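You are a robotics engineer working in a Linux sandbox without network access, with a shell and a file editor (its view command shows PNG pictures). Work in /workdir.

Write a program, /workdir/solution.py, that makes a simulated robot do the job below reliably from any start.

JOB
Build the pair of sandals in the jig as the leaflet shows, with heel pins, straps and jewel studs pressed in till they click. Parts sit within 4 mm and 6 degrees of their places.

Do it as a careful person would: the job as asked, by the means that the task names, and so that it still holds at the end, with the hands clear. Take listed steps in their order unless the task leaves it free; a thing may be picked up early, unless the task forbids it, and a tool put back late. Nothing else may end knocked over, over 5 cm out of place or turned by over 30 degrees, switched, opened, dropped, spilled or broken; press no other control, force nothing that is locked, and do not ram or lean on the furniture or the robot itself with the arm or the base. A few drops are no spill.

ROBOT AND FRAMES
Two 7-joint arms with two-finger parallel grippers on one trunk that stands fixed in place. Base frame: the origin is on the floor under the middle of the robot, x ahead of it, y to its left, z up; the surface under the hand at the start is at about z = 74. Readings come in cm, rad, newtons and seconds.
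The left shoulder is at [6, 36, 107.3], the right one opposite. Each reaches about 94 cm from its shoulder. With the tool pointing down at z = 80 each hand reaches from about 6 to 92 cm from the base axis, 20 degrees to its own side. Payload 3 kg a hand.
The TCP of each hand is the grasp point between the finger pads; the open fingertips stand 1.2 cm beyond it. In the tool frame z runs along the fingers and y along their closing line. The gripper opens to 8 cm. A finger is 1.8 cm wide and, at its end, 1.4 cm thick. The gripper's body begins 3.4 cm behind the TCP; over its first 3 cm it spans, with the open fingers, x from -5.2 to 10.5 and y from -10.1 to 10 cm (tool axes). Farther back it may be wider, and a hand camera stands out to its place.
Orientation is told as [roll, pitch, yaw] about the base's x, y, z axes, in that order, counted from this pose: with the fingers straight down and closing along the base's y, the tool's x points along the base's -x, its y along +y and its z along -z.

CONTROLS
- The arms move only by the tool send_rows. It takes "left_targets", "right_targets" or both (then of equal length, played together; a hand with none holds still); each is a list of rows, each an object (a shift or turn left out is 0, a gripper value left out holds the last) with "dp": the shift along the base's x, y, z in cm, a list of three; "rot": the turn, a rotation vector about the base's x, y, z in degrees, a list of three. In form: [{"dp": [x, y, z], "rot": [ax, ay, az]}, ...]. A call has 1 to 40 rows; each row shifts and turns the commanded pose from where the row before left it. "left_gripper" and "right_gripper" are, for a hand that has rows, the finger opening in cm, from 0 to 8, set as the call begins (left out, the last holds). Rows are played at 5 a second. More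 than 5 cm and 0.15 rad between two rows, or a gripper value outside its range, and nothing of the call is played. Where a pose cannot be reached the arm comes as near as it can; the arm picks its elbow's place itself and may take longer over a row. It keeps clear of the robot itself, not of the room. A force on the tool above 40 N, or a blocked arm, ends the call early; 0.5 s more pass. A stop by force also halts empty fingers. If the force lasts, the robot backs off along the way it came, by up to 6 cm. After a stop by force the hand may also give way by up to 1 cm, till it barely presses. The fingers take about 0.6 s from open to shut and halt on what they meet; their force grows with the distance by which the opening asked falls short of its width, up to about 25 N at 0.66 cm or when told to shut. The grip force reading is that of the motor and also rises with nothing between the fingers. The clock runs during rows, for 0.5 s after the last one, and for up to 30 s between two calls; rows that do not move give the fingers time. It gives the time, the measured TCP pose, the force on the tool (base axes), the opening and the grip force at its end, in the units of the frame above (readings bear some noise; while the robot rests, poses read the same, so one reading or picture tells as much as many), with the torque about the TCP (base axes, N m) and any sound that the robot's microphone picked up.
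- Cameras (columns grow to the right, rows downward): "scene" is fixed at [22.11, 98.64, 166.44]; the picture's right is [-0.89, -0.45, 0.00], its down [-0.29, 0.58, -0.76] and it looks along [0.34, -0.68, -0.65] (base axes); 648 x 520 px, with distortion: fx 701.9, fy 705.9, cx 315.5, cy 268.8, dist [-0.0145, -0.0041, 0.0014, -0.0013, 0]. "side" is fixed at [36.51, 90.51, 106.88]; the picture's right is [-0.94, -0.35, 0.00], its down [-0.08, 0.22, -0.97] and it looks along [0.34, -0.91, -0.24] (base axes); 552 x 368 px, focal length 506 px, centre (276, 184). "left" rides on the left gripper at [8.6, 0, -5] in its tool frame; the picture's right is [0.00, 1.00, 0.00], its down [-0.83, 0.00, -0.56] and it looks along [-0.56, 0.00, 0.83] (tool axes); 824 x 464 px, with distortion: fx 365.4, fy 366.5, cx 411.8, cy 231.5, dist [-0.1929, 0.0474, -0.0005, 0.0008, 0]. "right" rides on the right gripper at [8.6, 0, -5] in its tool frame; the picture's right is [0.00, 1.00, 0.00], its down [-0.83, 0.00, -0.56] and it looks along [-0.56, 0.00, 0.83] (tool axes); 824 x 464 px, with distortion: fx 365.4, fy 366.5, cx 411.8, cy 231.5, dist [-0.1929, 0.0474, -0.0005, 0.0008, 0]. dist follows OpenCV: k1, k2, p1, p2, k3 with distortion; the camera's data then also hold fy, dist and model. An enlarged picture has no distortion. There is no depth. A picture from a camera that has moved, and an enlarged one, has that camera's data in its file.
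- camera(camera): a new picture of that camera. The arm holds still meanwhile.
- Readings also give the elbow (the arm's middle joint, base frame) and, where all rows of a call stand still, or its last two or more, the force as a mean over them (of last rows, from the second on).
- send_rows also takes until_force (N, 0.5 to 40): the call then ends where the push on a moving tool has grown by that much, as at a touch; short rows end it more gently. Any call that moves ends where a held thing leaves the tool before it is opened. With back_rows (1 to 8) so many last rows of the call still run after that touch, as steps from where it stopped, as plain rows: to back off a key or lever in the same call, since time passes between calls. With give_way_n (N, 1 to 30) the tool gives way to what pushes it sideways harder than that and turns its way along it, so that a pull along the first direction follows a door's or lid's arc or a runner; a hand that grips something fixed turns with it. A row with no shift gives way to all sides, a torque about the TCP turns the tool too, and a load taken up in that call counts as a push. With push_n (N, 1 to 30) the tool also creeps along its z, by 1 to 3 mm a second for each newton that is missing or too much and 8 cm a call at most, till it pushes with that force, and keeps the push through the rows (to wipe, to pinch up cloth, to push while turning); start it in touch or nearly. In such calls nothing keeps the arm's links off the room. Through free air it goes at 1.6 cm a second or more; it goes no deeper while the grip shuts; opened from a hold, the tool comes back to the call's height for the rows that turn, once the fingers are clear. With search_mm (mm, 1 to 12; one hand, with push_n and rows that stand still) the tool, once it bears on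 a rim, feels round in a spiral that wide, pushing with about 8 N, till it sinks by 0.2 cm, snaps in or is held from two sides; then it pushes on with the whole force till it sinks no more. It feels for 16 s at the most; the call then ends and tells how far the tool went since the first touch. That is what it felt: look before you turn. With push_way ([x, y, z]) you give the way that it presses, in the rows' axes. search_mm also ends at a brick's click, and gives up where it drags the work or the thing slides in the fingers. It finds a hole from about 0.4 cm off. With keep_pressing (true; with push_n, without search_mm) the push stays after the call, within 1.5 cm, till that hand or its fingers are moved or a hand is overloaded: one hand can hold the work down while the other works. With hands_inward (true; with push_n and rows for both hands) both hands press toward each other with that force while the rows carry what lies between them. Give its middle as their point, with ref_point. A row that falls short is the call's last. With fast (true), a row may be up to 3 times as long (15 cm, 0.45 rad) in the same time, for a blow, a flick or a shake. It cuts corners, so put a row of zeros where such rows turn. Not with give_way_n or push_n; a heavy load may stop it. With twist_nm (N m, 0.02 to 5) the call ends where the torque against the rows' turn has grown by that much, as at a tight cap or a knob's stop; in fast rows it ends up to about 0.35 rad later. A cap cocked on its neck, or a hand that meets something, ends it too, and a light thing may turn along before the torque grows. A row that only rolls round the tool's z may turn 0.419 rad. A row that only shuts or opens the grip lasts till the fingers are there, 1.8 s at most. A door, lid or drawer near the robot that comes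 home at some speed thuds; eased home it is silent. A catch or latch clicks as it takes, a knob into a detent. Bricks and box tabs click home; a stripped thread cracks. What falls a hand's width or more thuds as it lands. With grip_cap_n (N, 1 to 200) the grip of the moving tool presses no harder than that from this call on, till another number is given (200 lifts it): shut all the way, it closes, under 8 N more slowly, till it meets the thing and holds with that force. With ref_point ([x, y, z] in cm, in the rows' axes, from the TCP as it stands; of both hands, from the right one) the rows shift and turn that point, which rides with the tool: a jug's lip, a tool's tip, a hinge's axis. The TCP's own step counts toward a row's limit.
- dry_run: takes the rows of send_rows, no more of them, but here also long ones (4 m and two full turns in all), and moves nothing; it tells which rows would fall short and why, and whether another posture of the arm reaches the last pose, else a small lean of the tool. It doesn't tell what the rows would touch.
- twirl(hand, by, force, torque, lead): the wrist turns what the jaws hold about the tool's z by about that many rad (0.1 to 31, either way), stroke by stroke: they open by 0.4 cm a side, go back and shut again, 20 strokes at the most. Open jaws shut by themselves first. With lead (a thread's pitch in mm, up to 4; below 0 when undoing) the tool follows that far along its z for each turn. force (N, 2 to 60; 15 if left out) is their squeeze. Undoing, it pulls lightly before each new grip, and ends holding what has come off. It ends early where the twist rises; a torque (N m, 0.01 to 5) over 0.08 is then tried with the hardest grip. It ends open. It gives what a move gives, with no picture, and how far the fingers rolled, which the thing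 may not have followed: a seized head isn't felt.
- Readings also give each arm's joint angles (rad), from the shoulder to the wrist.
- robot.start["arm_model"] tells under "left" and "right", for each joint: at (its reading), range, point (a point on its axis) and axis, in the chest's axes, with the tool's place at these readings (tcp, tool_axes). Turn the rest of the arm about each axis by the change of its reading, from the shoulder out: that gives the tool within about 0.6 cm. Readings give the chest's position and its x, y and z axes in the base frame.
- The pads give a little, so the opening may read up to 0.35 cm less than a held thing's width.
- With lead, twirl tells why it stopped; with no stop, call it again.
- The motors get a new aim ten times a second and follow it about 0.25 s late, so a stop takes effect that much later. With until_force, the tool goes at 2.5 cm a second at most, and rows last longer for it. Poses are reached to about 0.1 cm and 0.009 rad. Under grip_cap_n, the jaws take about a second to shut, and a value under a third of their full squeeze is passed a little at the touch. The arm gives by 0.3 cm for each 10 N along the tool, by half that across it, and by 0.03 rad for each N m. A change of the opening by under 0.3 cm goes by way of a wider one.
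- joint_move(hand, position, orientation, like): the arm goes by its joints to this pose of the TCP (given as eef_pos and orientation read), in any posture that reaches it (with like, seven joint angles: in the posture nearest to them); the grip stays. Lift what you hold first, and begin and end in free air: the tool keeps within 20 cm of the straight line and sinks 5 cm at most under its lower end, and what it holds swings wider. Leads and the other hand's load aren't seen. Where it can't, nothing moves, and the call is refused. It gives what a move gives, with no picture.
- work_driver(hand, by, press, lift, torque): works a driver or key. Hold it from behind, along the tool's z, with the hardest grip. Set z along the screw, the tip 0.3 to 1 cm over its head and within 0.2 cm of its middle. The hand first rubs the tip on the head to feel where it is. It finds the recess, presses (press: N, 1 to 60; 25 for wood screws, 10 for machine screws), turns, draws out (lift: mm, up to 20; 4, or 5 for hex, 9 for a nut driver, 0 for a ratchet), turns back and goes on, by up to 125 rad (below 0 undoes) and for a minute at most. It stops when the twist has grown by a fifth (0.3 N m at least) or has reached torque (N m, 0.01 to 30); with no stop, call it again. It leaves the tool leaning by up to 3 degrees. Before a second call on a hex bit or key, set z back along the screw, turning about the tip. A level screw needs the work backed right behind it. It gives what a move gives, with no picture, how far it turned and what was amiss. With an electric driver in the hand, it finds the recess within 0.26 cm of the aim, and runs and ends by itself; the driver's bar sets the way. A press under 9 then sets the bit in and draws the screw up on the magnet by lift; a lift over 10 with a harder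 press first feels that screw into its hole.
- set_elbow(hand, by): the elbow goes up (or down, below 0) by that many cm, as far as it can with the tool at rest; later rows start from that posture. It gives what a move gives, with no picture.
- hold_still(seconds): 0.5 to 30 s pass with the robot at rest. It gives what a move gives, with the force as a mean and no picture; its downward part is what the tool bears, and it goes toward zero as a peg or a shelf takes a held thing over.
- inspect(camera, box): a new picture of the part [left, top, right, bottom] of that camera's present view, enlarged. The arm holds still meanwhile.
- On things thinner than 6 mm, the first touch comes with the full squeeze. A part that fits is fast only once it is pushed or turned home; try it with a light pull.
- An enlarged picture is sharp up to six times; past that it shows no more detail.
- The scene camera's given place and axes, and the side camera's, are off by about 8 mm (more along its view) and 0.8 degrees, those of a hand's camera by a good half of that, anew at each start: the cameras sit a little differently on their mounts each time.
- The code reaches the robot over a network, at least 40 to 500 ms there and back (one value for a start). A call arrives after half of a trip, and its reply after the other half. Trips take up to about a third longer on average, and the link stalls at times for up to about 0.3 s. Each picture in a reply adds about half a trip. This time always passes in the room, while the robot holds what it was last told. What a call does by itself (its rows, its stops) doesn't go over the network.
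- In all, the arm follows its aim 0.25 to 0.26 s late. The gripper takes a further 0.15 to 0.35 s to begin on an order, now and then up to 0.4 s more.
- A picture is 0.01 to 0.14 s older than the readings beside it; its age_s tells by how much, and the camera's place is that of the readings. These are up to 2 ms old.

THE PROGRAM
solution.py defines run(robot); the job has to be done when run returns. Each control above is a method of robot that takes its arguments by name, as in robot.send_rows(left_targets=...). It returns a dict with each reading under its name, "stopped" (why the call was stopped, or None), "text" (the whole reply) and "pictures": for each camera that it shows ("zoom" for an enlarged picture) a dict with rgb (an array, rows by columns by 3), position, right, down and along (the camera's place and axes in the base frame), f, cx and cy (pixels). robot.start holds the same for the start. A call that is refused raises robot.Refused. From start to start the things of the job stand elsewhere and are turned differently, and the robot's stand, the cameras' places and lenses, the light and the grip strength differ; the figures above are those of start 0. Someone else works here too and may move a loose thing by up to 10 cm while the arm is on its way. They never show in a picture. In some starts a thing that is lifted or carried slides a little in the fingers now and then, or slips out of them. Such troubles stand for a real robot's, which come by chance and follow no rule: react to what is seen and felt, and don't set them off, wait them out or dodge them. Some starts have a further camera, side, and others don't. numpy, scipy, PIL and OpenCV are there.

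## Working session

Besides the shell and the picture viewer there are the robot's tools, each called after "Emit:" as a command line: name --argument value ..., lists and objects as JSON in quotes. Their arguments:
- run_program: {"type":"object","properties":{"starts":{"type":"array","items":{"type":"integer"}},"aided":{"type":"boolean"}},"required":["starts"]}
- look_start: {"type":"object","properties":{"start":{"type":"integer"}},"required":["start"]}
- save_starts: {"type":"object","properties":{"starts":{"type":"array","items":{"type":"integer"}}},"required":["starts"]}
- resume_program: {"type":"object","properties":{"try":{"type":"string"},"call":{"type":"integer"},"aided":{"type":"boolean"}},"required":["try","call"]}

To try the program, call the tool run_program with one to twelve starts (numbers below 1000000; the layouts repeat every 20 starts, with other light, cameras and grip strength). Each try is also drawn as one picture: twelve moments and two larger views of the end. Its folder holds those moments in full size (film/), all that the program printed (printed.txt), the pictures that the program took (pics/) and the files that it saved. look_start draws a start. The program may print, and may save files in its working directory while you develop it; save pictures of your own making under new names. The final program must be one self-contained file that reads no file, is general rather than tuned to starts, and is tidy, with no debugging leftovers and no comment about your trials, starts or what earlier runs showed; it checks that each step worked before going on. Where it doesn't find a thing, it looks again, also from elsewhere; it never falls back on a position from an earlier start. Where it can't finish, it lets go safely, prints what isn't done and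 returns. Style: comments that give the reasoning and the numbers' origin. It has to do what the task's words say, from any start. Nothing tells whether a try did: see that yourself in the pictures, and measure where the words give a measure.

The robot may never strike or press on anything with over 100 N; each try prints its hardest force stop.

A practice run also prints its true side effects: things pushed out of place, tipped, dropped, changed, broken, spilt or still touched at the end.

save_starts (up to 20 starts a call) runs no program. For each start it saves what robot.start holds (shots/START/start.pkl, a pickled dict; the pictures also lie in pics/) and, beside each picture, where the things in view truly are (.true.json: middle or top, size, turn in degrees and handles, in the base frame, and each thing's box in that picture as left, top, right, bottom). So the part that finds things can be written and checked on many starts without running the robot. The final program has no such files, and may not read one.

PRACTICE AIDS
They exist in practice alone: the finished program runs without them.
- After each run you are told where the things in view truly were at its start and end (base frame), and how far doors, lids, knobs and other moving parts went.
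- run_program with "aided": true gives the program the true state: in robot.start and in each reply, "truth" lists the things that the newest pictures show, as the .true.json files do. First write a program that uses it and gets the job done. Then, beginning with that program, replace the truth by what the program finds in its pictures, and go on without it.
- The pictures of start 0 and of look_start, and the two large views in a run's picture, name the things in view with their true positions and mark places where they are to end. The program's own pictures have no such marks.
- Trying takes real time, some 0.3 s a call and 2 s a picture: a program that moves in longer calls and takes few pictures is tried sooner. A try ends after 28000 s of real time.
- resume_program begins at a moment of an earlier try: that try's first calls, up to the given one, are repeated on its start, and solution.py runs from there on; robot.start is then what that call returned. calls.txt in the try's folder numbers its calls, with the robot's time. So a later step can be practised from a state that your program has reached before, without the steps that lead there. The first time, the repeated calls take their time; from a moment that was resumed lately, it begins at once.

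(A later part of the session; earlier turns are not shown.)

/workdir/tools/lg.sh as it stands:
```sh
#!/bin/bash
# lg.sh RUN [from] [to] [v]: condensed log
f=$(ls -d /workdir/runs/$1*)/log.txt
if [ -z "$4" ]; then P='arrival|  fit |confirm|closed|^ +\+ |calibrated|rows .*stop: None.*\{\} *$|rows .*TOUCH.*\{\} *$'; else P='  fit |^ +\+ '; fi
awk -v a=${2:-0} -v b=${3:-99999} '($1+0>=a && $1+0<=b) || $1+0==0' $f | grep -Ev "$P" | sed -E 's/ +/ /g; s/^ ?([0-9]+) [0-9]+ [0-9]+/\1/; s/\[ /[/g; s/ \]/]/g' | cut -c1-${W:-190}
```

Emit:
run_program --starts '[137,177,197,165,178,171,163]' --aided true

```text
start 137: the program ran to its end; ended at 1535 s after 852 calls; force stops 0; side effects: none; picture: runs/029_start137/film.png
truly, at the start (base frame, cm): heel tip middle [79.5, 11.8, 75.3], turned -6.0 degrees; pegged heel middle [79.9, 18.6, 76.6], turned -1.0 degrees; left slotted sole middle [61.1, 23.5, 77.3], turned 0.0 degrees; bent shank middle [82.4, 45.0, 74.3], turned 80.0 degrees; left footbed middle [61.1, 34.6, 77.2], turned 0.0 degrees; heel tip middle [91.8, -18.5, 74.9], turned 160.0 degrees; pegged heel middle [78.9, -5.7, 76.6], turned -131.0 degrees; right slotted sole middle [61.1, -9.5, 77.3], turned 0.0 degrees; bent shank middle [57.3, -30.9, 74.3], turned -79.0 degrees; right footbed middle [61.1, -20.6, 77.2], turned 0.0 degrees; padded heel pin middle [59.5, 7.7, 75.7], turned -3.0 degrees; tall silver strap middle [72.1, 3.5, 77.6], turned 28.0 degrees; low glitter strap middle [94.8, 34.5, 75.9], turned -60.0 degrees; jewel stud middle [75.2, 44.3, 74.8], turned 81.0 degrees; padded heel pin middle [71.1, 11.8, 75.7], turned -89.0 degrees; tall silver strap middle [83.6, -33.2, 76.8], turned 122.0 degrees
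truly, at the end (base frame, cm): heel tip middle [52.4, 12.1, 75.7], turned 0.0 degrees; pegged heel middle [52.3, 12.1, 77.6], turned -1.0 degrees; left slotted sole middle [61.1, 12.0, 77.1], turned -1.0 degrees; bent shank middle [55.8, 12.0, 77.6], turned -1.0 degrees; left footbed middle [61.1, 12.0, 77.6], turned -1.0 degrees; heel tip middle [52.3, 2.7, 76.0], turned -4.0 degrees; pegged heel middle [52.3, 2.7, 77.9], turned -4.0 degrees; right slotted sole middle [61.1, 2.3, 77.2], turned -3.0 degrees; bent shank middle [55.8, 2.6, 77.8], turned -2.0 degrees; right footbed middle [61.1, 2.3, 77.8], turned -3.0 degrees; padded heel pin middle [52.6, 2.7, 78.0], turned -96.0 degrees; tall silver strap middle [64.5, 11.9, 77.7], turned -1.0 degrees; low glitter strap middle [68.5, 11.9, 76.9], turned 0.0 degrees; jewel stud middle [64.5, 11.9, 80.7], turned 22.0 degrees; padded heel pin middle [52.7, 12.1, 77.8], turned -61.0 degrees; tall silver strap middle [64.5, 2.1, 77.8], turned 177.0 degrees
250 Setback: the heel doesn't lie as it did
850 Not sure: the pin of the right sandal looks out of its place

start 177: the program ran to its end; ended at 1310 s after 812 calls; force stops 0; side effects: none; picture: runs/029_start177/film.png
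truly, at the start (base frame, cm): heel tip middle [79.5, 11.8, 75.3], turned -6.0 degrees; pegged heel middle [79.9, 18.6, 76.6], turned -1.0 degrees; left slotted sole middle [61.1, 23.5, 77.3], turned 0.0 degrees; bent shank middle [82.4, 45.0, 74.3], turned 80.0 degrees; left footbed middle [61.1, 34.6, 77.2], turned 0.0 degrees; heel tip middle [91.8, -18.5, 74.9], turned 160.0 degrees; pegged heel middle [78.9, -5.7, 76.6], turned -131.0 degrees; right slotted sole middle [61.1, -9.5, 77.3], turned 0.0 degrees; bent shank middle [57.3, -30.9, 74.3], turned -79.0 degrees; right footbed middle [61.1, -20.6, 77.2], turned 0.0 degrees; padded heel pin middle [59.5, 7.7, 75.7], turned -3.0 degrees; tall silver strap middle [72.1, 3.5, 77.6], turned 28.0 degrees; low glitter strap middle [94.8, 34.5, 75.9], turned -60.0 degrees; jewel stud middle [75.2, 44.3, 74.8], turned 81.0 degrees; padded heel pin middle [71.1, 11.8, 75.7], turned -89.0 degrees; tall silver strap middle [83.6, -33.2, 76.8], turned 122.0 degrees
truly, at the end (base frame, cm): heel tip middle [52.4, 12.1, 75.7], turned 0.0 degrees; pegged heel middle [52.3, 12.1, 77.6], turned 0.0 degrees; left slotted sole middle [61.1, 12.1, 77.1], turned 0.0 degrees; bent shank middle [55.9, 12.1, 77.6], turned 0.0 degrees; left footbed middle [61.1, 12.2, 77.6], turned 0.0 degrees; heel tip middle [52.3, 2.0, 75.7], turned -1.0 degrees; pegged heel middle [52.2, 2.0, 77.6], turned -1.0 degrees; right slotted sole middle [61.0, 2.1, 77.1], turned 0.0 degrees; bent shank middle [55.7, 2.0, 77.6], turned 0.0 degrees; right footbed middle [61.0, 2.0, 77.6], turned 0.0 degrees; padded heel pin middle [52.5, 2.0, 77.7], turned -122.0 degrees; tall silver strap middle [64.5, 12.1, 77.7], turned 0.0 degrees; low glitter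 strap middle [68.5, 12.1, 76.9], turned 0.0 degrees; jewel stud middle [64.5, 12.1, 80.7], turned 170.0 degrees; padded heel pin middle [52.7, 12.1, 77.7], turned -58.0 degrees; tall silver strap middle [64.4, 2.1, 77.7], turned 180.0 degrees

start 197: the program ran to its end; ended at 1345 s after 808 calls; force stops 0; side effects: none; picture: runs/029_start197/film.png
truly, at the start (base frame, cm): heel tip middle [79.5, 11.8, 75.3], turned -6.0 degrees; pegged heel middle [79.9, 18.6, 76.6], turned -1.0 degrees; left slotted sole middle [61.1, 23.5, 77.3], turned 0.0 degrees; bent shank middle [82.4, 45.0, 74.3], turned 80.0 degrees; left footbed middle [61.1, 34.6, 77.2], turned 0.0 degrees; heel tip middle [91.8, -18.5, 74.9], turned 160.0 degrees; pegged heel middle [78.9, -5.7, 76.6], turned -131.0 degrees; right slotted sole middle [61.1, -9.5, 77.3], turned 0.0 degrees; bent shank middle [57.3, -30.9, 74.3], turned -79.0 degrees; right footbed middle [61.1, -20.6, 77.2], turned 0.0 degrees; padded heel pin middle [59.5, 7.7, 75.7], turned -3.0 degrees; tall silver strap middle [72.1, 3.5, 77.6], turned 28.0 degrees; low glitter strap middle [94.8, 34.5, 75.9], turned -60.0 degrees; jewel stud middle [75.2, 44.3, 74.8], turned 81.0 degrees; padded heel pin middle [71.1, 11.8, 75.7], turned -89.0 degrees; tall silver strap middle [83.6, -33.2, 76.8], turned 122.0 degrees
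truly, at the end (base frame, cm): heel tip middle [52.3, 12.0, 75.7], turned 0.0 degrees; pegged heel middle [52.3, 12.0, 77.6], turned 0.0 degrees; left slotted sole middle [61.1, 12.0, 77.1], turned 0.0 degrees; bent shank middle [55.8, 12.1, 77.6], turned 0.0 degrees; left footbed middle [61.1, 12.0, 77.6], turned 0.0 degrees; heel tip middle [52.2, 2.1, 75.7], turned 0.0 degrees; pegged heel middle [52.2, 2.1, 77.6], turned -1.0 degrees; right slotted sole middle [61.0, 2.0, 77.1], turned -1.0 degrees; bent shank middle [55.6, 2.1, 77.6], turned -1.0 degrees; right footbed middle [61.0, 2.0, 77.6], turned -1.0 degrees; padded heel pin middle [52.5, 2.1, 77.8], turned -104.0 degrees; tall silver strap middle [64.5, 12.0, 77.7], turned 0.0 degrees; low glitter strap middle [68.5, 12.0, 76.9], turned 0.0 degrees; jewel stud middle [64.5, 12.0, 80.7], turned -11.0 degrees; padded heel pin middle [52.6, 12.0, 77.8], turned -41.0 degrees; tall silver strap middle [64.4, 2.0, 77.7], turned 179.0 degrees
219 Setback: the heel doesn't lie as it did

start 165: the program ran to its end; ended at 1628 s after 829 calls; force stops 0; side effects: none; picture: runs/029_start165/film.png
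truly, at the start (base frame, cm): heel tip middle [94.2, 36.5, 74.9], turned 52.0 degrees; pegged heel middle [80.0, 19.6, 76.6], turned 3.0 degrees; left slotted sole middle [61.1, 23.5, 77.3], turned 0.0 degrees; bent shank middle [60.3, 48.8, 74.1], turned -168.0 degrees; left footbed middle [61.1, 34.6, 77.2], turned 0.0 degrees; heel tip middle [79.6, 3.2, 75.3], turned 0.0 degrees; pegged heel middle [88.7, -28.0, 76.2], turned 43.0 degrees; right slotted sole middle [51.1, -1.2, 76.7], turned 20.0 degrees; bent shank middle [52.0, -31.0, 77.1], turned -40.0 degrees; right footbed middle [61.1, -20.6, 77.2], turned 0.0 degrees; padded heel pin middle [81.5, 46.0, 74.9], turned -147.0 degrees; tall silver strap middle [56.5, 13.9, 77.6], turned -127.0 degrees; low glitter strap middle [77.8, 10.3, 76.1], turned 9.0 degrees; jewel stud middle [64.9, 41.5, 75.2], turned 153.0 degrees; padded heel pin middle [78.9, -33.4, 74.9], turned -24.0 degrees; tall silver strap middle [72.7, -10.8, 77.2], turned 27.0 degrees
truly, at the end (base frame, cm): heel tip middle [52.3, 11.9, 75.7], turned 0.0 degrees; pegged heel middle [52.3, 12.0, 77.6], turned 0.0 degrees; left slotted sole middle [61.2, 11.9, 77.1], turned 0.0 degrees; bent shank middle [55.8, 11.9, 77.6], turned 0.0 degrees; left footbed middle [61.2, 11.9, 77.6], turned 0.0 degrees; heel tip middle [52.4, 2.0, 75.7], turned 0.0 degrees; pegged heel middle [52.3, 2.0, 77.6], turned 0.0 degrees; right slotted sole middle [61.1, 2.0, 77.1], turned 0.0 degrees; bent shank middle [55.8, 2.0, 77.6], turned 0.0 degrees; right footbed middle [61.1, 2.0, 77.6], turned 0.0 degrees; padded heel pin middle [52.6, 11.9, 77.8], turned -94.0 degrees; tall silver strap middle [64.6, 11.9, 77.7], turned -1.0 degrees; low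 glitter strap middle [68.6, 11.9, 76.9], turned 180.0 degrees; jewel stud middle [64.6, 11.9, 80.7], turned -61.0 degrees; padded heel pin middle [52.7, 2.0, 77.7], turned -77.0 degrees; tall silver strap middle [64.5, 2.0, 77.7], turned 0.0 degrees
237 Setback: the heel slipped out of the right hand
333 Setback: the right sole doesn't lie as it did

start 178: the program ran to its end; ended at 1704 s after 874 calls; force stops 0; side effects: none; picture: runs/029_start178/film.png
truly, at the start (base frame, cm): heel tip middle [93.6, 34.9, 74.9], turned 34.0 degrees; pegged heel middle [79.8, 18.8, 76.6], turned 2.0 degrees; left slotted sole middle [61.1, 23.5, 77.3], turned 0.0 degrees; bent shank middle [49.7, 50.2, 74.1], turned -114.0 degrees; left footbed middle [61.1, 34.6, 77.2], turned 0.0 degrees; heel tip middle [91.7, -21.0, 74.9], turned 128.0 degrees; pegged heel middle [76.1, -10.3, 76.6], turned -5.0 degrees; right slotted sole middle [46.7, 1.4, 76.3], turned -98.0 degrees; bent shank middle [62.9, -34.1, 74.3], turned 89.0 degrees; right footbed middle [61.1, -20.6, 77.2], turned 0.0 degrees; padded heel pin middle [66.6, 2.5, 75.7], turned 133.0 degrees; tall silver strap middle [79.6, 10.5, 77.2], turned -140.0 degrees; low glitter strap middle [71.4, 42.2, 76.1], turned -66.0 degrees; jewel stud middle [68.6, 48.3, 74.8], turned 22.0 degrees; padded heel pin middle [56.0, 5.6, 75.7], turned 170.0 degrees; tall silver strap middle [79.5, -37.5, 76.8], turned 164.0 degrees
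truly, at the end (base frame, cm): heel tip middle [52.3, 12.0, 75.7], turned 0.0 degrees; pegged heel middle [52.2, 12.0, 77.6], turned 0.0 degrees; left slotted sole middle [61.0, 12.0, 77.1], turned 0.0 degrees; bent shank middle [55.6, 12.0, 77.6], turned 0.0 degrees; left footbed middle [61.0, 11.9, 77.6], turned 0.0 degrees; heel tip middle [52.3, 2.0, 75.7], turned 0.0 degrees; pegged heel middle [52.2, 2.0, 77.6], turned 0.0 degrees; right slotted sole middle [61.0, 2.0, 77.1], turned 0.0 degrees; bent shank middle [55.6, 2.0, 77.6], turned 1.0 degrees; right footbed middle [61.0, 1.9, 77.6], turned 0.0 degrees; padded heel pin middle [52.6, 12.0, 77.8], turned -106.0 degrees; tall silver strap middle [64.4, 11.9, 77.7], turned 180.0 degrees; low glitter strap middle [68.4, 11.9, 76.8], turned 1.0 degrees; jewel stud middle [64.4, 11.9, 80.7], turned 31.0 degrees; padded heel pin middle [52.5, 2.0, 77.9], turned -16.0 degrees; tall silver strap middle [64.4, 1.9, 77.7], turned 0.0 degrees
223 Setback: the heel tip isn't down in its place
416 Setback: the shank isn't in the hand as it should be

start 171: the program ran to its end; ended at 1360 s after 765 calls; force stops 0; side effects: none; picture: runs/029_start171/film.png
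truly, at the start (base frame, cm): heel tip middle [79.0, 10.6, 75.3], turned -7.0 degrees; pegged heel middle [79.0, 21.4, 76.6], turned 10.0 degrees; left slotted sole middle [60.2, 7.1, 76.6], turned -137.0 degrees; bent shank middle [49.2, 48.1, 74.1], turned -178.0 degrees; left footbed middle [61.1, 34.6, 77.2], turned 0.0 degrees; heel tip middle [80.3, 3.1, 75.3], turned 2.0 degrees; pegged heel middle [79.6, -4.7, 76.6], turned 5.0 degrees; right slotted sole middle [61.1, -9.5, 77.3], turned 0.0 degrees; bent shank middle [83.7, -17.7, 74.6], turned -6.0 degrees; right footbed middle [61.1, -20.6, 77.2], turned 0.0 degrees; padded heel pin middle [70.1, 23.1, 75.7], turned 141.0 degrees; tall silver strap middle [73.6, 46.4, 77.0], turned -63.0 degrees; low glitter strap middle [93.2, 35.0, 75.9], turned 86.0 degrees; jewel stud middle [66.3, 48.3, 74.8], turned 104.0 degrees; padded heel pin middle [93.6, -23.1, 74.9], turned 17.0 degrees; tall silver strap middle [67.9, -29.2, 77.2], turned 120.0 degrees
truly, at the end (base frame, cm): heel tip middle [52.3, 12.1, 75.7], turned 1.0 degrees; pegged heel middle [52.3, 12.1, 77.6], turned 0.0 degrees; left slotted sole middle [61.1, 12.0, 77.1], turned 0.0 degrees; bent shank middle [55.7, 12.0, 77.6], turned 0.0 degrees; left footbed middle [61.1, 12.0, 77.6], turned 0.0 degrees; heel tip middle [52.4, 2.0, 75.7], turned 0.0 degrees; pegged heel middle [52.3, 2.0, 77.6], turned 0.0 degrees; right slotted sole middle [61.1, 2.0, 77.1], turned -1.0 degrees; bent shank middle [55.8, 2.0, 77.6], turned -1.0 degrees; right footbed middle [61.1, 2.0, 77.6], turned -1.0 degrees; padded heel pin middle [52.6, 12.1, 77.7], turned -106.0 degrees; tall silver strap middle [64.5, 12.0, 77.7], turned 180.0 degrees; low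 glitter strap middle [68.5, 12.0, 76.9], turned 180.0 degrees; jewel stud middle [64.4, 12.0, 80.7], turned -177.0 degrees; padded heel pin middle [52.7, 2.0, 77.7], turned 13.0 degrees; tall silver strap middle [64.5, 1.9, 77.7], turned 178.0 degrees

start 163: the program ran to its end; ended at 776 s after 314 calls; force stops 0; side effects: none; picture: runs/029_start163/film.png
truly, at the start (base frame, cm): heel tip middle [79.5, 16.0, 75.3], turned 0.0 degrees; pegged heel middle [78.8, 24.3, 76.6], turned 6.0 degrees; left slotted sole middle [61.1, 28.5, 77.3], turned 0.0 degrees; bent shank middle [72.5, 37.5, 75.8], turned 77.0 degrees; left footbed middle [53.9, 12.5, 76.6], turned -44.0 degrees; heel tip middle [91.2, 36.7, 74.9], turned -87.0 degrees; pegged heel middle [74.9, -31.6, 76.2], turned -51.0 degrees; right slotted sole middle [61.1, -4.5, 77.3], turned 0.0 degrees; bent shank middle [55.8, -30.0, 74.1], turned 29.0 degrees; right footbed middle [61.1, -15.6, 77.2], turned 0.0 degrees; padded heel pin middle [71.9, 6.8, 75.4], turned 101.0 degrees; tall silver strap middle [66.5, 45.0, 77.2], turned -56.0 degrees; low glitter strap middle [72.8, 53.2, 75.9], turned -103.0 degrees; jewel stud middle [52.0, 51.2, 74.8], turned 23.0 degrees; padded heel pin middle [90.8, -17.1, 74.9], turned 97.0 degrees; tall silver strap middle [72.9, 14.7, 77.2], turned -140.0 degrees
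truly, at the end (base frame, cm): heel tip middle [79.5, 16.0, 75.3], turned 0.0 degrees; pegged heel middle [78.8, 24.3, 76.6], turned 6.0 degrees; left slotted sole middle [61.1, 28.5, 77.3], turned 0.0 degrees; bent shank middle [72.5, 37.5, 75.8], turned 77.0 degrees; left footbed middle [43.6, -33.0, 75.7], turned -90.0 degrees; heel tip middle [98.4, 38.4, 74.9], turned -86.0 degrees; pegged heel middle [74.9, -31.6, 76.2], turned -51.0 degrees; right slotted sole middle [61.1, -4.5, 77.3], turned 0.0 degrees; bent shank middle [55.8, -30.0, 74.1], turned 29.0 degrees; right footbed middle [61.1, -15.6, 77.2], turned 0.0 degrees; padded heel pin middle [43.8, 28.9, 74.9], turned -97.0 degrees; tall silver strap middle [66.5, 45.0, 77.2], turned -56.0 degrees; low glitter strap middle [72.8, 53.2, 75.9], turned -103.0 degrees; jewel stud middle [52.0, 51.2, 74.8], turned 23.0 degrees; padded heel pin middle [90.8, -17.1, 74.9], turned 97.0 degrees; tall silver strap middle [43.6, 57.2, 76.8], turned 90.0 degrees
222 Setback: the hands can't get at the heel tip
230 Setback: the hands can't get at the heel tip
238 Setback: the hands can't get at the heel tip
246 Setback: the hands can't get at the heel tip
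254 Setback: the hands can't get at the heel tip
262 Setback: the hands can't get at the heel tip
270 Setback: the hands can't get at the heel tip
278 Setback: the hands can't get at the heel tip
286 Setback: the hands can't get at the heel tip
298 Setback: the hands can't get at the heel tip
306 Setback: the hands can't get at the heel tip
314 Setback: the hands can't get at the heel tip
```

```bash
cd /workdir; W=200 tools/lg.sh 029_start163 150 232 | head -60
```

```text
150 PLAN heel tip [38.59 24.38 -0.01 -0.1 0.02 -87.46] -> None 11.5 l w0.6/1.6 th25 lean25 yaw-54 c4.0 | l w0.6/1.6 th25 lean25 yaw-116 c3.8 
161 load 0.41 [-0.3 0.02 -0.23] [-1.62 0.93 2.11] ['v047']
165 let go at [-9.45 30.82 0.86 0. 0.17 -149.73]
177 search [-16.78 23.39] [-1.62 38.55] ['v048', 'v049', 'v050'] missing ['heel tip'] []
177 examined heel tip [-9.46 30.82 0.27 0. 0. -149.73] 0.00 -> heel tip [-9.46 30.82 0.27 0. 0. -149.73] 0.00 False ['v048', 'v049', 'v050']
189 search [-24.78 15.39] [6.38 46.55] ['v051', 'v052', 'v053', 'v054'] missing ['heel tip'] []
222 search [-20 -48] [47 48] ['v072', 'v073', 'v074', 'v075'] 
222 ## Setback: the hands can't get at the heel tip
230 examined heel tip [45.89 26.07 -0.04 -0.1 0.02 -86.03] 0.00 -> heel tip [45.93 26.07 0.01 -0.05 -0.02 -85.83] 0.97 True ['v075', 'v076', 'v077']
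230 ## Setback: the hands can't get at the heel tip
```

```bash
cd /workdir; W=200 tools/lg.sh 029_start137 150 860 | grep -E "PLAN|support|seat|##|final|let go" | head -120
```

```text
152 support [-0.01 0.03 0.05 -0. 0.01 0.01] part [-0.34 4.98 2.71 -0.24 0.36 -0.26]
160 support [-0.01 0.02 0.05 -0.01 0. 0.01] part [-0.03 4.98 2.75 -0.28 0.37 0.16]
164 let go at [0.02 5.08 0.91 -0.05 -0.06 -0.32]
168 seat [0.08 0.06] [0.03 5.07 0.9 0.21 -0.29 -0.4] wanted [-0.01 5.02 0.85 -0.01 0. 0.01]
168 ## Done: heel tip of the left sandal
170 PLAN heel tip [38.9 -25.4 -0.02 0.05 -0.11 159.62] -> None 13.1 r w0.6/1.6 th51 lean51 yaw-149 c6.3 | r w0.6/1.6 th51 lean51 yaw141 c3.6 
186 let go at [-9.12 -23.55 0.16 0.18 0.03 90.4]
196 PLAN heel tip [-9.11 -23.52 0.11 -0.05 -0.08 90.29] -> heel tip of the right sandal 1.2 l w3.0/4.0 th0 lean0 yaw0 c0.7 | l w3.0/4.0 th0 lean0 yaw-90 c0.0 
213 support [-0.01 0.02 0.03 0. 0. 0.] part [-0.01 -5.15 2.6 -0.5 -0.47 -0.48]
220 support [0.01 0. 0.05 0. 0. 0.01] part [-0.09 -5. 2.61 2.47 0.15 -0.36]
228 support [0.01 0.03 0.04 0.01 0.01 0.01] part [-0.01 -4.93 2.86 4.4 0.02 0.54]
231 support [0.01 0. 0.04 0. 0. 0.] part [-0.02 -4.96 2.7 0.46 -0.12 -0.11]
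239 support [0.01 0.01 0.04 0.01 0.01 0.01] part [0.02 -5. 2.73 0.23 -0.1 0.33]
241 let go at [0.04 -5.02 0.89 0.17 -0.17 -0.09]
245 seat [0.1 0.07] [0.08 -5.03 0.9 0.19 -0.29 -0.65] wanted [0.01 -4.99 0.84 0.01 0.01 0.01]
245 ## Done: heel tip of the right sandal
247 PLAN heel [27.69 11.52 0.43 -0.05 -0.05 -1.32] -> heel of the left sandal 0.5 l w5.1/6.1 th0 lean0 yaw-1 c0.2 | l w5.1/6.1 th0 lean0 yaw0 c0.0 
250 ## Setback: the heel doesn't lie as it did
260 PLAN heel [26.64 14.29 0.47 0.02 -0.06 -4.01] -> heel of the left sandal 0.8 l w5.6/6.6 th8 lean9 yaw-139 c0.3 | l w5.6/6.6 th8 lean8 yaw-135 c0.2 
277 support [0.04 5.02 0.91 0.11 -0.3 -0.64] part [-0.15 5.13 4.12 1. -0.7 -0.22]
281 let go at [0.04 5.04 1.5 0.1 0.09 -0.7]
285 seat [0.08 0.08] [0.12 5.04 1.47 0.08 -0.17 -0.61] wanted [0.04 5.02 1.4 0. 0. -0.64]
285 ## Done: heel of the left sandal
287 PLAN heel [26.1 -12.94 0.39 0.12 0.1 -130.62] -> heel of the right sandal 1.2 r w5.1/6.1 th8 lean9 yaw49 c0.6 | r w5.1/6.1 th8 lean8 yaw179 c0.1 
301 support [0.07 -5.02 0.92 0.23 -0.24 -0.48] part [0.12 -5. 4.33 -0.38 0.11 0.37]
307 support [-0.03 -4.97 0.91 0.24 -0.27 -1.68] part [0.06 -5.07 4.2 0.29 -0.24 -0.36]
310 let go at [-0.04 -4.96 1.47 -0.38 -0.11 -1.78]
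314 seat [0.09 0.11] [-0.06 -4.95 1.49 -0.1 -0.27 -2.64] wanted [-0.03 -4.97 1.4 0. 0. -1.68]
314 ## Done: heel of the right sandal
316 PLAN left sole [-0.01 16.51 5.02 -0.01 0.16 0.03] -> left sole of the left sandal 1.6 l w5.4/6.4 th0 lean0 yaw-175 c0.0 | l w5.4/6.4 th0 lean0 yaw-176 c0.0 
333 support [0.15 5.05 1.48 0.1 -0.24 -0.56] part [0.1 5. 7.47 0.08 0.44 -0.25]
338 let go at [0.06 5.06 5.22 0.29 0.16 -0.29]
342 seat [0.18 0.8] [0.01 5.12 4.92 -2.1 -1.67 0.02] wanted [0.13 5.05 4.8 0. 0. -0.21]
355 seat [0.21 0.05] [-0.01 5.19 4.8 0.03 -0.16 -0.43] wanted [0.13 5.05 4.8 0. 0. -0.21]
355 ## Done: left sole of the left sandal
356 PLAN right sole [0. -16.5 5. -0.02 0.19 0.02] -> right sole of the right sandal 1.6 r w5.4/6.4 th0 lean0 yaw176 c0.0 | r w5.4/6.4 th0 lean0 yaw175 c0.0 
370 support [-0.06 -4.96 1.51 -0.13 -0.25 -2.73] part [0.03 -5.18 7.66 -0.06 0.42 0.32]
374 let go at [-0.08 -4.96 4.9 -0.08 0.18 -0.1]
378 seat [0.06 0.1] [-0.05 -4.95 4.85 0.14 -0.11 -0.38] wanted [-0.07 -4.95 4.8 0. 0. -0.2]
378 ## Done: right sole of the right sandal
388 PLAN shank [29.12 34.56 1.05 -0.16 -15.62 79.63] -> shank of the left sandal 1.7 l w1.5/2.5 th0 lean15 yaw-100 c0.2 | l w1.5/2.5 th0 lean0 yaw179 c0.9 
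404 support [0.01 5.08 4.86 -0.09 -0.11 -0.46] part [-0.32 5.03 7.52 0.82 -0.86 -0.52]
409 let go at [0.09 5.04 5.7 0.32 0.17 -0.57]
413 seat [0.09 0.1] [-0.04 5.02 5.26 0.55 -0.22 -0.61] wanted [0.01 5.08 5.2 0. 0. -0.46]
413 ## Done: shank of the left sandal
423 PLAN shank [3.96 -34.46 1.01 0.88 -15.66 -79.1] -> None 3.7 r w1.5/2.5 th26 lean11 yaw-78 c0.3 | r w1.5/2.5 th26 lean9 yaw0 c2.0 
436 let go at [-12.4 -45.03 0.65 0.18 -17.68 0.23]
448 PLAN shank [-12.44 -45.01 0.66 -0.06 -17.52 0.22] -> shank of the right sandal 4.4 r w1.5/2.5 th8 lean8 yaw0 c2.6 | r w1.5/2.5 th8 lean8 yaw0 c0.6 
462 support [-0.08 -4.94 4.87 0.21 -0.15 -0.35] part [0.02 -4.9 7.58 -0.77 -0.05 -0.98]
464 let go at [-0.18 -4.95 5.62 0.38 -0.01 -0.39]
468 seat [0.19 0.08] [-0.11 -4.93 5.26 -1.36 0.07 -1.21] wanted [-0.08 -4.94 5.2 0. 0. -0.35]
468 ## Done: shank of the right sandal
470 PLAN left footbed [-0.02 27.6 5.04 -0.04 -0.01 0.04] -> left footbed of the left sandal 2.0 l w5.5/6.5 th0 lean0 yaw-179 c0.0 | l w5.5/6.5 th0 lean0 yaw179 c0.3 
487 support [-0.02 5.11 4.82 -0.09 -0.16 -0.3] part [-0.04 5.23 7.4 -0.27 -0.14 -0.44]
489 let go at [-0.07 5.03 5.46 0.18 -0.25 0.]
493 seat [0.1 0.13] [-0.06 5.03 5.43 0.11 -0.28 -0.09] wanted [-0.02 5.11 5.4 0. 0. -0.3]
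493 ## Done: left footbed of the left sandal
495 PLAN right footbed [-0.02 -27.6 5.03 0.04 0.01 -0.03] -> right footbed of the right sandal 2.0 r w5.5/6.5 th0 lean0 yaw179 c0.0 | r w5.5/6.5 th0 lean0 yaw179 c0.3 
510 support [-0.1 -4.98 4.84 0.25 -0.17 -0.23] part [-0.15 -5.09 7.41 0.15 -0.41 -0.18]
515 let go at [0. -4.95 5.45 -0.08 0.06 -0.35]
519 seat [0.14 0.12] [0. -4.92 5.45 0.14 -0.2 -0.35] wanted [-0.11 -4.98 5.4 0. 0. -0.23]
519 ## Done: right footbed of the right sandal
521 PLAN pin [-10.98 17. 1.71 14.57 70.82 -164.28] -> pin of the left sandal 4.0 r w3.4/4.4 th36 lean35 yaw-179 c1.6 | r w3.4/4.4 th36 lean36 yaw164 c2.2 
538 support [-0.01 5.03 5.45 0.07 -0.06 -0.05] part [-0.27 4.95 12.03 0.31 2.21 169.45]
543 let go at [0.07 5.11 8.97 0.24 0.02 170.01]
547 seat [0.49 3.22] [-0.14 5.46 8.97 4.41 2.27 170.09] wanted [-0.01 5.03 5.9 0. 0. -0.05]
564 seat [0.1 0.11] [0.07 5.08 6. -0.01 0.16 170.01] wanted [-0.01 5.03 5.9 0. 0. -0.05]
564 ## Done: pin of the left sandal
566 PLAN pin [-10.63 -15.88 1.75 14.59 70.83 163.56] -> pin of the right sandal 3.3 r w3.4/4.4 th27 lean44 yaw148 c1.7 | r w3.4/4.4 th27 lean27 yaw-165 c1.1 
580 support [0.05 -4.94 5.48 0.31 -0.25 0.02] part [0.35 -5.02 12.34 -0.22 0.23 -160.31]
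585 let go at [0.06 -4.92 9.08 0.14 0.26 -160.47]
589 seat [0.02 3.08] [0.06 -4.93 8.98 0.03 -0.14 -160.47] wanted [0.05 -4.95 5.9 0. 0. 0.02]
605 seat [0.07 0.07] [-0.01 -4.94 5.95 -0.55 0.61 -160.47] wanted [0.05 -4.95 5.9 0. 0. 0.02]
605 ## Done: pin of the right sandal
606 PLAN tall strap [-9.02 44.97 1.07 -0.14 0.05 60.17] -> tall strap of the left sandal 0.4 l w6.9/7.9 th8 lean9 yaw-119 c0.1 | l w6.9/7.9 th8 lean8 yaw179 c0.1 
622 support [-0.02 5.08 5.45 -0.05 -0.16 -0.18] part [11.81 5.11 4.55 -0.05 0.6 0.17]
625 let go at [11.95 5.04 2.02 -0.13 -0. -0.3]
629 seat [0.07 0.2] [11.9 5.03 2.07 0.35 0.06 -0.95] wanted [11.89 5.04 1.9 0. 0. -0.18]
642 seat [0.1 0.05] [11.91 5.08 1.94 -0.2 0.02 -1.23] wanted [11.89 5.04 1.9 0. 0. -0.18]
642 ## Done: tall strap of the left sandal
643 PLAN tall strap [31.01 -40.25 0.96 0.05 0.05 121.56] -> tall strap of the right sandal 0.9 r w6.9/7.9 th0 lean0 yaw-58 c0.4 | r w6.9/7.9 th0 lean0 yaw0 c0.2 
659 support [-0.03 -4.93 5.45 0.27 -0.12 -0.48] part [11.96 -5.02 4.58 -0.42 4.61 -179.58]
662 support [-0.04 -4.91 5.45 0.5 -0.07 -0.54] part [11.86 -4.98 4.4 -0.04 0.9 179.64]
664 let go at [11.84 -5. 2. 0.02 0.18 179.59]
668 seat [0.25 0.23] [11.83 -4.87 2.04 -1.3 -0.28 177.05] wanted [11.86 -5. 1.9 0. 0. -0.54]
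681 seat [0.25 0.23] [11.85 -4.86 2.06 -1.01 -0.56 177.06] wanted [11.86 -5. 1.9 0. 0. -0.54]
681 ## Done: tall strap of the right sandal
683 PLAN low strap [42.23 27.5 0.99 0.04 0.06 120.25] -> None 10.4 l w0.5/1.5 th46 lean46 yaw137 c2.6 | l w0.5/1.5 th46 lean46 yaw-162 c3.3 
698 let go at [-8.92 16.99 1.23 0.12 0.17 -150.15]
708 PLAN low strap [-8.91 17. 1.06 -0.03 0.04 -150.75] -> low strap of the left sandal 1.2 l w6.2/7.2 th8 lean8 yaw29 c0.3 | l w6.2/7.2 th8 lean8 yaw0 c0.3 
723 support [0.01 5.08 5.42 -0.08 -0.21 -0.12] part [15.88 5.11 4.31 -0.22 0.34 180.]
725 let go at [15.9 4.89 1.93 -0. 0.05 -179.99]
729 seat [0.16 0.08] [15.92 4.89 1.96 0.42 0.43 179.75] wanted [15.92 5.04 1.9 0. 0. -0.12]
729 ## Done: low strap of the left sandal
732 PLAN low strap [24.48 -29.59 1.42 0.04 0.07 85.12] -> low strap of the right sandal 0.8 r w6.2/7.2 th8 lean8 yaw85 c0.0 | r w6.2/7.2 th8 lean8 yaw179 c0.3 
749 support [0.04 -4.41 5.65 0.65 0.29 -2.72] part [15.91 -5.05 4.51 0.72 -0.05 179.48]
754 let go at [15.85 -5.13 2.01 -0.07 -0.01 176.82]
758 seat [0.12 0.19] [15.86 -5.17 2.01 -1.4 -0.74 177.06] wanted [15.91 -5.13 1.9 0. 0. -2.72]
771 seat [0.09 0.18] [15.87 -5.12 2.02 -0.9 -0.65 176.61] wanted [15.91 -5.13 1.9 0. 0. -2.72]
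771 ## Done: low strap of the right sandal
773 PLAN stud [22.53 37.28 0.69 0.02 -0. -1.76] -> stud of the left sandal 0.7 l w2.0/3.0 th0 lean0 yaw-106 c0.0 | l w2.0/3.0 th0 lean0 yaw-166 c0.0 
791 support [11.91 4.89 1.94 -0.27 0.06 -1.59] part [11.98 5.18 8.75 0.05 0.31 -60.48]
793 let go at [11.92 4.91 6.55 0.06 0.06 -61.34]
797 seat [0.05 0.07] [11.92 4.88 6.54 -0.64 -1.82 -61.33] wanted [11.92 4.91 6.5 0. 0. -1.59]
797 ## Done: stud of the left sandal
799 PLAN stud [26.39 -33.49 1.06 -0.02 -0.02 -4.42] -> stud of the right sandal 1.2 r w2.0/3.0 th0 lean0 yaw85 c0.0 | r w2.0/3.0 th0 lean0 yaw-167 c0.5 
814 support [11.9 -4.92 2.08 -0.96 -0.51 176.93] part [12.03 -4.78 8.93 -0.14 0.1 102.08]
818 let go at [11.98 -4.89 6.65 0.29 0.25 102.63]
822 seat [0.02 0.18] [11.94 -4.99 6.66 0.12 -1.38 102.63] wanted [11.94 -5. 6.5 0. 0. -3.07]
836 seat [0.17 0.04] [12.1 -5.05 6.52 -0. -0.89 102.63] wanted [11.94 -5. 6.5 0. 0. -3.07]
836 ## Done: stud of the right sandal
844 final look_over 0.90 0.73 [0.06 5.06 5.47 0.17 -0. -0.92]
844 final look_over 1.00 0.51 [0.11 5.08 5.99 -0.31 -0.05 169.7]
844 final look_over 0.78 0.69 [11.93 4.92 2.04 -0.15 -0.51 -1.44]
844 final look_over 0.84 0.70 [15.96 4.87 1.97 -1.01 1.21 -179.86]
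844 final look_over 0.82 0.80 [11.93 4.91 6.56 0.5 -0.09 -61.34]
850 final look_over 0.75 0.77 [0.07 -4.3 5.76 1.08 0.83 -3.11]
850 final look_over 1.00 0.62 [0.09 -4.36 6.22 -1.19 1.09 -160.36]
850 ## Not sure: the pin of the right sandal looks out of its place
850 final look_over 0.67 0.70 [11.92 -4.89 2.04 -0.4 -0. 176.59]
```

```bash
cd /workdir; W=210 tools/lg.sh 029_start137 655 684 v
```

```text
655 rows right 14 {} stop: None F [-0.6, -0.6, -0.9] op 6.83 {} 
655 arrival [0.01 -0.08 -0.22 -0.19 -0.07 -0.04]
657 rows left 18 {'left_gripper': 8.0} stop: None F [0.0, -0.1, -0.6] op 7.99 {} 
657 arrival [-0.23 0.21 0.09 0.11 0.22 0.04]
659 load 0.79 [-0.02 -0.01 -0.01] [-0.31 -4.62 -0.38] ['v158', 'v159']
659 support [-0.03 -4.93 5.45 0.27 -0.12 -0.48] part [11.96 -5.02 4.58 -0.42 4.61 -179.58]
660 rows right 2 {} stop: None F [0.3, -1.1, 0.4] op 6.83 {} 
660 arrival [0.02 -0.02 0.06 0.02 -0.05 -0.03]
662 load 0.72 [-0. 0.01 -0.04] [-0.05 -0.82 -0.09] ['v160', 'v161']
662 support [-0.04 -4.91 5.45 0.5 -0.07 -0.54] part [11.86 -4.98 4.4 -0.04 0.9 179.64]
663 rows right 4 {'until_force': 5} stop: None F [-0.1, -0.3, -0.2] op 6.83 {} 
663 arrival [-0. -0.02 -0.03 -0.14 -0.19 -0.18]
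664 rows right 12 {'until_force': 5} stop: stopped in row 12 (right hand): TOUCH F [-0.1, -0.8, -2.2] op 6.83 {'heard': 'snap'} 
664 arrival [0.03 -0. -0.14 0.03 -0.19 -0.13]
664 let go at [11.84 -5. 2. 0.02 0.18 179.59]
665 rows right 3 {'right_gripper': 7.94} stop: None F [0.6, 0.6, 0.1] op 7.97 {} 
666 rows right 7 {} stop: None F [0.0, 0.3, -0.3] op 7.97 {} 
666 arrival [0. 0.04 0.08 0. 0. 0.]
668 seat [0.25 0.23] [11.83 -4.87 2.04 -1.3 -0.28 177.05] wanted [11.86 -5. 1.9 0. 0. -0.54]
671 rows right 3 {'right_gripper': 0.0} stop: None F [-0.3, 0.7, 0.1] op 0.0 {} 
671 arrival [0.05 -0.03 -0.05 0.24 -0.04 0.1]
672 rows right 3 {} stop: None F [-0.3, -0.3, 0.4] op 0.0 {} 
672 arrival [-0.08 0.04 0.02 -0.1 0.3 0.1]
673 rows right 7 {'until_force': 5} stop: stopped in row 7 (right hand): TOUCH F [-0.4, -1.1, 0.1] op 0.0 {} 
673 arrival [0.01 0.09 -0.45 -0.1 -0.39 0.1]
674 rows right 10 {'push_n': 8} stop: None F [-2.5, -0.7, 7.4] op 0.0 {} ('', [64.51, 2.16, 81.79])
675 rows right 4 {} stop: None F [-0.4, 0.9, 0.0] op 0.0 {} 
675 arrival [0.05 -0.02 0.37 0.11 -0.17 -0.]
676 rows right 2 {'right_gripper': 8.0} stop: None F [0.6, 0.0, 0.6] op 8.01 {} 
679 rows left 3 {'left_gripper': 8.0} stop: None F [0.8, -0.5, -0.3] op 7.99 {} 
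679 arrival [0.07 0.05 0.02 -0.27 -0.13 0.12]
679 pressed 1
681 seat [0.25 0.23] [11.85 -4.86 2.06 -1.01 -0.56 177.06] wanted [11.86 -5. 1.9 0. 0. -0.54]
681 ## Done: tall strap of the right sandal
682 rows right 16 {} stop: None F [1.0, -0.3, -0.2] op 8.01 {} 
682 arrival [-0.01 0.06 -0. -0.16 0.13 0.26]
683 PLAN low strap [42.23 27.5 0.99 0.04 0.06 120.25] -> None 10.4 l w0.5/1.5 th46 lean46 yaw137 c2.6 | l w0.5/1.5 th46 lean46 yaw-162 c3.3 
```

```bash
cd /workdir; awk '$1>=148 && $1<=168' runs/029_start163/log.txt | sed -E 's/ +/ /g' | cut -c1-200; W=200 tools/lg.sh 029_start137 195 246 v | cut -c1-170
```

```text
 148 276 553 rows left 11 {'left_gripper': 8.0} stop: None F [0.6, 1.3, 0.8] op 7.98 {} 
 148 276 553 arrival [ 0.08 0.05 -0.02 0.09 -0.15 -0.02]
 149 276 554 examined pin [-10.88 17.12 1.61 -37.85 66.41 139.66] 0.00 -> pin [-10.81 17.14 1.65 -27.56 69.14 146.29] 0.72 True ['v043', 'v044', 'v045']
 150 276 576 PLAN heel tip [ 38.59 24.38 -0.01 -0.1 0.02 -87.46] -> None 11.5 l w0.6/1.6 th25 lean25 yaw-54 c4.0 | l w0.6/1.6 th25 lean25 yaw-116 c3.8 
 152 295 582 rows left 28 {'left_gripper': 1.6} stop: None F [0.4, -0.1, -0.9] op 1.63 {} 
 152 295 582 arrival [ 0.3 0.14 -0.22 -0.03 0.09 -0.15]
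 153 295 583 fit confirm 0.99 0.98 
 153 295 584 confirm [ 0.02 -0.04 -0.04] [-0.01 0.01 0.08]
 154 297 585 rows left 4 {} stop: None F [1.1, 0.7, 0.2] op 1.63 {} 
 154 297 585 arrival [-0.06 -0.21 -0.04 -0. 0.11 -0.2 ]
 155 300 588 rows left 11 {'until_force': 5} stop: None F [0.1, -0.6, -0.3] op 1.63 {} 
 155 300 588 arrival [ 0.09 -0.05 0.19 0.26 0.02 0.37]
 156 301 589 rows left 2 {} stop: None F [-0.2, 0.6, -0.6] op 1.63 {} 
 156 301 589 arrival [-0.06 0.07 0.09 -0. 0.05 -0.21]
 157 302 590 rows left 2 {} stop: None F [0.0, 0.9, 0.6] op 1.63 {} 
 157 302 590 arrival [-0.04 -0.02 -0.02 -0.4 -0.04 0.04]
 158 306 592 rows left 8 {'grip_cap_n': 5, 'left_gripper': 0.0} stop: None F [-0.4, -0.3, 0.4] op 0.0 {} 
 159 307 594 rows left 3 {'grip_cap_n': 200} stop: None F [-0.4, 0.7, 0.3] op 0.0 {} 
 159 307 594 closed 0.0 of 0.60 grip 17.7 off [-0.06 -0.02 -0.03 -0.4 -0.04 0.04]
 160 309 596 rows left 6 {'until_force': 15} stop: None F [0.5, -0.2, 0.5] op 0.0 {} 
 160 309 596 arrival [0.02 0.01 0.04 0. 0. 0. ]
 161 309 597 fit measure_load 0.30 0.54 
 161 309 597 fit measure_load 0.36 0.55 
 161 309 597 fit measure_load 0.27 0.55 
 161 309 597 fit measure_load 0.29 0.59 
 161 309 597 fit measure_load 0.38 0.53 
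 161 309 597 fit measure_load 0.15 0.68 
 161 309 597 fit measure_load 0.41 0.52 
 161 309 597 fit measure_load 0.17 0.76 
 161 309 597 fit measure_load 0.22 0.49 
 161 309 597 fit measure_load 0.13 0.81 
 161 309 597 fit measure_load 0.15 0.83 
 161 309 597 fit measure_load 0.36 0.53 
 161 309 597 fit measure_load 0.41 0.49 
 161 309 597 load 0.41 [-0.3 0.02 -0.23] [-1.62 0.93 2.11] ['v047']
 162 311 598 rows left 2 {} stop: None F [0.1, 0.9, -0.1] op 0.0 {} 
 164 316 605 rows left 23 {} stop: None F [0.4, 0.3, 0.1] op 0.0 {} 
 164 316 605 arrival [-0.05 0.16 -0.06 0.34 -0.39 0.07]
 165 319 607 rows left 9 {'until_force': 3} stop: None F [-0.2, -0.6, 0.3] op 0.0 {} 
 165 319 607 arrival [-0.13 -0.17 -0.05 -0.21 0.16 -0.18]
 165 319 607 let go at [ -9.45 30.82 0.86 0. 0.17 -149.73]
 166 321 608 rows left 3 {'left_gripper': 1.1} stop: None F [0.5, 0.1, -0.7] op 1.09 {} 
 167 323 610 rows left 7 {} stop: None F [0.4, -0.2, -0.4] op 1.09 {} 
 167 323 610 arrival [ 0.11 -0.02 0.1 -0.02 0.01 -0.05]
 168 324 613 rows left 3 {} stop: None F [1.1, 0.1, -0.3] op 1.09 {} 
 168 324 613 arrival [ 0.06 -0. 0.11 0. 0. 0. ]
195 rows right 31 {} stop: None F [-0.8, 0.1, 0.6] op 7.98 {} 
195 arrival [-0.17 -0.05 -0.25 0.02 -0.26 -0.35]
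196 PLAN heel tip [-9.11 -23.52 0.11 -0.05 -0.08 90.29] -> heel tip of the right sandal 1.2 l w3.0/4.0 th0 lean0 yaw0 c0.7 | l w3.0/4.0 th0 lean0 yaw-90 c0.0 
198 rows left 19 {'left_gripper': 4.0} stop: None F [-0.4, 0.5, -0.3] op 3.98 {} 
198 arrival [0.17 -0.05 -0.02 -0.1 -0.03 0.32]
199 confirm [0.02 0.05 -0.06] [0. 0.01 0.01]
200 rows left 4 {} stop: None F [-0.4, 0.9, 0.0] op 3.98 {} 
200 arrival [-0.09 0.05 0.14 -0.09 -0.14 -0.26]
201 rows left 10 {'until_force': 5} stop: None F [-0.4, -0.4, 0.1] op 3.98 {} 
201 arrival [0.03 0.03 -0.14 0.08 0.32 0.09]
202 rows left 2 {} stop: None F [-0.4, -0.6, -0.1] op 3.98 {} 
202 arrival [-0.12 -0.02 -0.04 -0.15 -0.14 0.09]
203 rows left 2 {} stop: None F [0.5, 0.3, 0.5] op 3.98 {} 
203 arrival [-0.03 0.1 0.06 -0.03 0.14 -0.2]
204 rows left 2 {} stop: None F [-0.4, 0.4, 0.6] op 3.98 {} 
204 arrival [0.03 -0.06 0.07 0.08 0.14 -0.2]
205 rows left 3 {'left_gripper': 0.0} stop: None F [0.8, 0.0, -0.4] op 2.9 {} 
205 closed 2.9 of 3.00 grip 31.4 off [0.04 -0.05 0.07 0.48 -0.03 -0.2]
206 rows left 6 {'until_force': 15} stop: None F [0.6, 0.1, 0.9] op 2.9 {} 
206 arrival [-0.01 0.01 0.01 -0. -0. -0.11]
207 load 0.99 [-0.05 -0.04 -0.07] [0.59 0.56 -0.15] ['v055']
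209 rows left 17 {} stop: None F [-0.1, 0.4, 0.1] op 2.9 {} 
209 arrival [-0.12 0. 0.08 -0.43 -0.2 -0.08]
211 rows right 21 {'right_gripper': 8.0} stop: None F [0.8, 1.0, 0.3] op 7.98 {} 
211 arrival [-0.08 0.03 0.13 0.26 -0.01 -0.21]
213 load 0.98 [-0.02 0. 0.02] [-0.05 -0.39 0.07] ['v056', 'v057']
213 support [-0.01 0.02 0.03 0. 0. 0.] part [-0.01 -5.15 2.6 -0.5 -0.47 -0.48]
214 rows left 4 {'until_force': 5} stop: None F [0.0, -0.3, 0.8] op 2.9 {} 
214 arrival [0.07 0.12 0.06 0.09 0.22 -0.12]
215 rows left 2 {} stop: None F [0.3, 0.1, -0.1] op 2.9 {} 
215 arrival [-0.01 -0.07 -0.04 0.09 0.22 -0.12]
216 rows left 2 {} stop: None F [0.2, -0.5, -0.2] op 2.9 {} 
216 arrival [0.03 0.01 -0.03 -0.2 -0.3 -0.13]
217 rows left 7 {'until_force': 5} stop: None F [-0.8, 0.4, 4.2] op 2.9 {} 
217 arrival [0.02 0.02 -0.35 -0.2 -0.07 -0.07]
218 rows left 4 {} stop: None F [-0.2, 1.1, 0.0] op 2.9 {} 
218 arrival [-0.05 -0.06 0.14 0.32 0.1 0.33]
220 load 0.97 [0.05 -0. 0.] [-0.1 2.36 0.07] ['v058', 'v059']
220 support [0.01 0. 0.05 0. 0. 0.01] part [-0.09 -5. 2.61 2.47 0.15 -0.36]
221 rows left 4 {'until_force': 5} stop: None F [-0.3, 0.7, 0.0] op 2.9 {} 
221 arrival [0.02 0.01 0.07 0.16 -0.12 0.06]
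222 rows left 2 {} stop: None F [-0.4, -0.4, -0.7] op 2.9 {} 
222 arrival [0.02 0.01 0.07 0.16 -0.12 0.06]
223 rows left 2 {} stop: None F [0.1, 0.2, -0.7] op 2.9 {} 
223 arrival [-0.09 -0.02 -0.05 -0.3 0.16 0.12]
224 rows left 2 {} stop: None F [-0.1, -0.6, 0.6] op 2.9 {} 
224 arrival [0.05 0.02 -0.04 0.19 -0.12 -0.46]
225 rows left 7 {'until_force': 5} stop: stopped in row 7 (left hand): TOUCH F [0.3, -0.9, -0.5] op 2.9 {} 
225 arrival [0.02 0.02 -0.25 0.16 -0.12 0.]
226 rows left 4 {} stop: None F [-0.4, -0.6, -0.4] op 2.9 {} 
226 arrival [-0.04 -0.02 -0.12 0.21 -0.01 -0.06]
228 load 0.98 [0.11 -0. -0.03] [-0.16 4.44 -0.59] ['v060', 'v061']
228 support [0.01 0.03 0.04 0.01 0.01 0.01] part [-0.01 -4.93 2.86 4.4 0.02 0.54]
229 rows left 2 {} stop: None F [-0.8, -0.1, -0.1] op 2.9 {} 
229 arrival [0.01 -0.02 0.04 -0.15 0.41 -0.11]
231 load 0.99 [-0.01 0.01 0.01] [0.03 0.02 0.13] ['v062', 'v063']
231 support [0.01 0. 0.04 0. 0. 0.] part [-0.02 -4.96 2.7 0.46 -0.12 -0.11]
232 rows left 4 {'until_force': 5} stop: None F [-0.4, -0.1, 0.3] op 2.9 {} 
232 arrival [0.01 0.12 0.07 0.01 -0.25 0.13]
233 rows left 2 {} stop: None F [0.2, -0.1, -0.3] op 2.9 {} 
233 arrival [0.06 -0.06 -0.01 0.07 -0.25 0.13]
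234 rows left 2 {} stop: None F [0.5, 0.1, -0.3] op 2.9 {} 
234 arrival [-0.07 0.01 0. -0.28 0.44 -0.38]
235 rows left 2 {} stop: None F [-0.1, 0.2, -0.8] op 2.9 {} 
235 arrival [-0.04 0.03 0.02 0.12 -0.25 0.13]
236 rows left 7 {'until_force': 5} stop: stopped in row 7 (left hand): TOUCH F [-0.1, -0.3, 0.9] op 2.9 {} 
236 arrival [0.02 -0.01 -0.41 0.12 -0.14 0.08]
237 rows left 4 {} stop: None F [0.7, 1.1, -0.9] op 2.9 {} 
237 arrival [-0.03 -0.01 0.02 0.12 -0.14 0.13]
239 load 0.99 [0.02 0. -0.02] [-0.2 0.41 -0.41] ['v064', 'v065']
239 support [0.01 0.01 0.04 0.01 0.01 0.01] part [0.02 -5. 2.73 0.23 -0.1 0.33]
240 rows left 4 {'until_force': 5} stop: None F [0.1, 0.9, -0.1] op 2.9 {} 
240 arrival [0.06 -0. -0.03 -0.21 0.16 -0.28]
241 rows left 7 {'until_force': 5} stop: None F [-1.1, 0.4, 2.7] op 2.9 {} 
241 arrival [-0.05 0.02 -0.09 -0.16 0.16 0.11]
241 let go at [0.04 -5.02 0.89 0.17 -0.17 -0.09]
242 rows left 3 {'left_gripper': 4.0} stop: None F [-1.3, -0.3, 1.3] op 4.01 {} 
243 rows left 6 {} stop: None F [-0.2, 0.4, 0.6] op 3.96 {} 
243 arrival [0.07 -0.01 -0.02 0. 0. 0.]
245 seat [0.1 0.07] [0.08 -5.03 0.9 0.19 -0.29 -0.65] wanted [0.01 -4.99 0.84 0.01 0.01 0.01]
245 ## Done: heel tip of the right sandal
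246 rows right 21 {} stop: None F [-0.1, 0.5, -0.2] op 7.98 {} 
246 arrival [-0.15 0.08 0.06 -0.06 -0.27 0.29]
```

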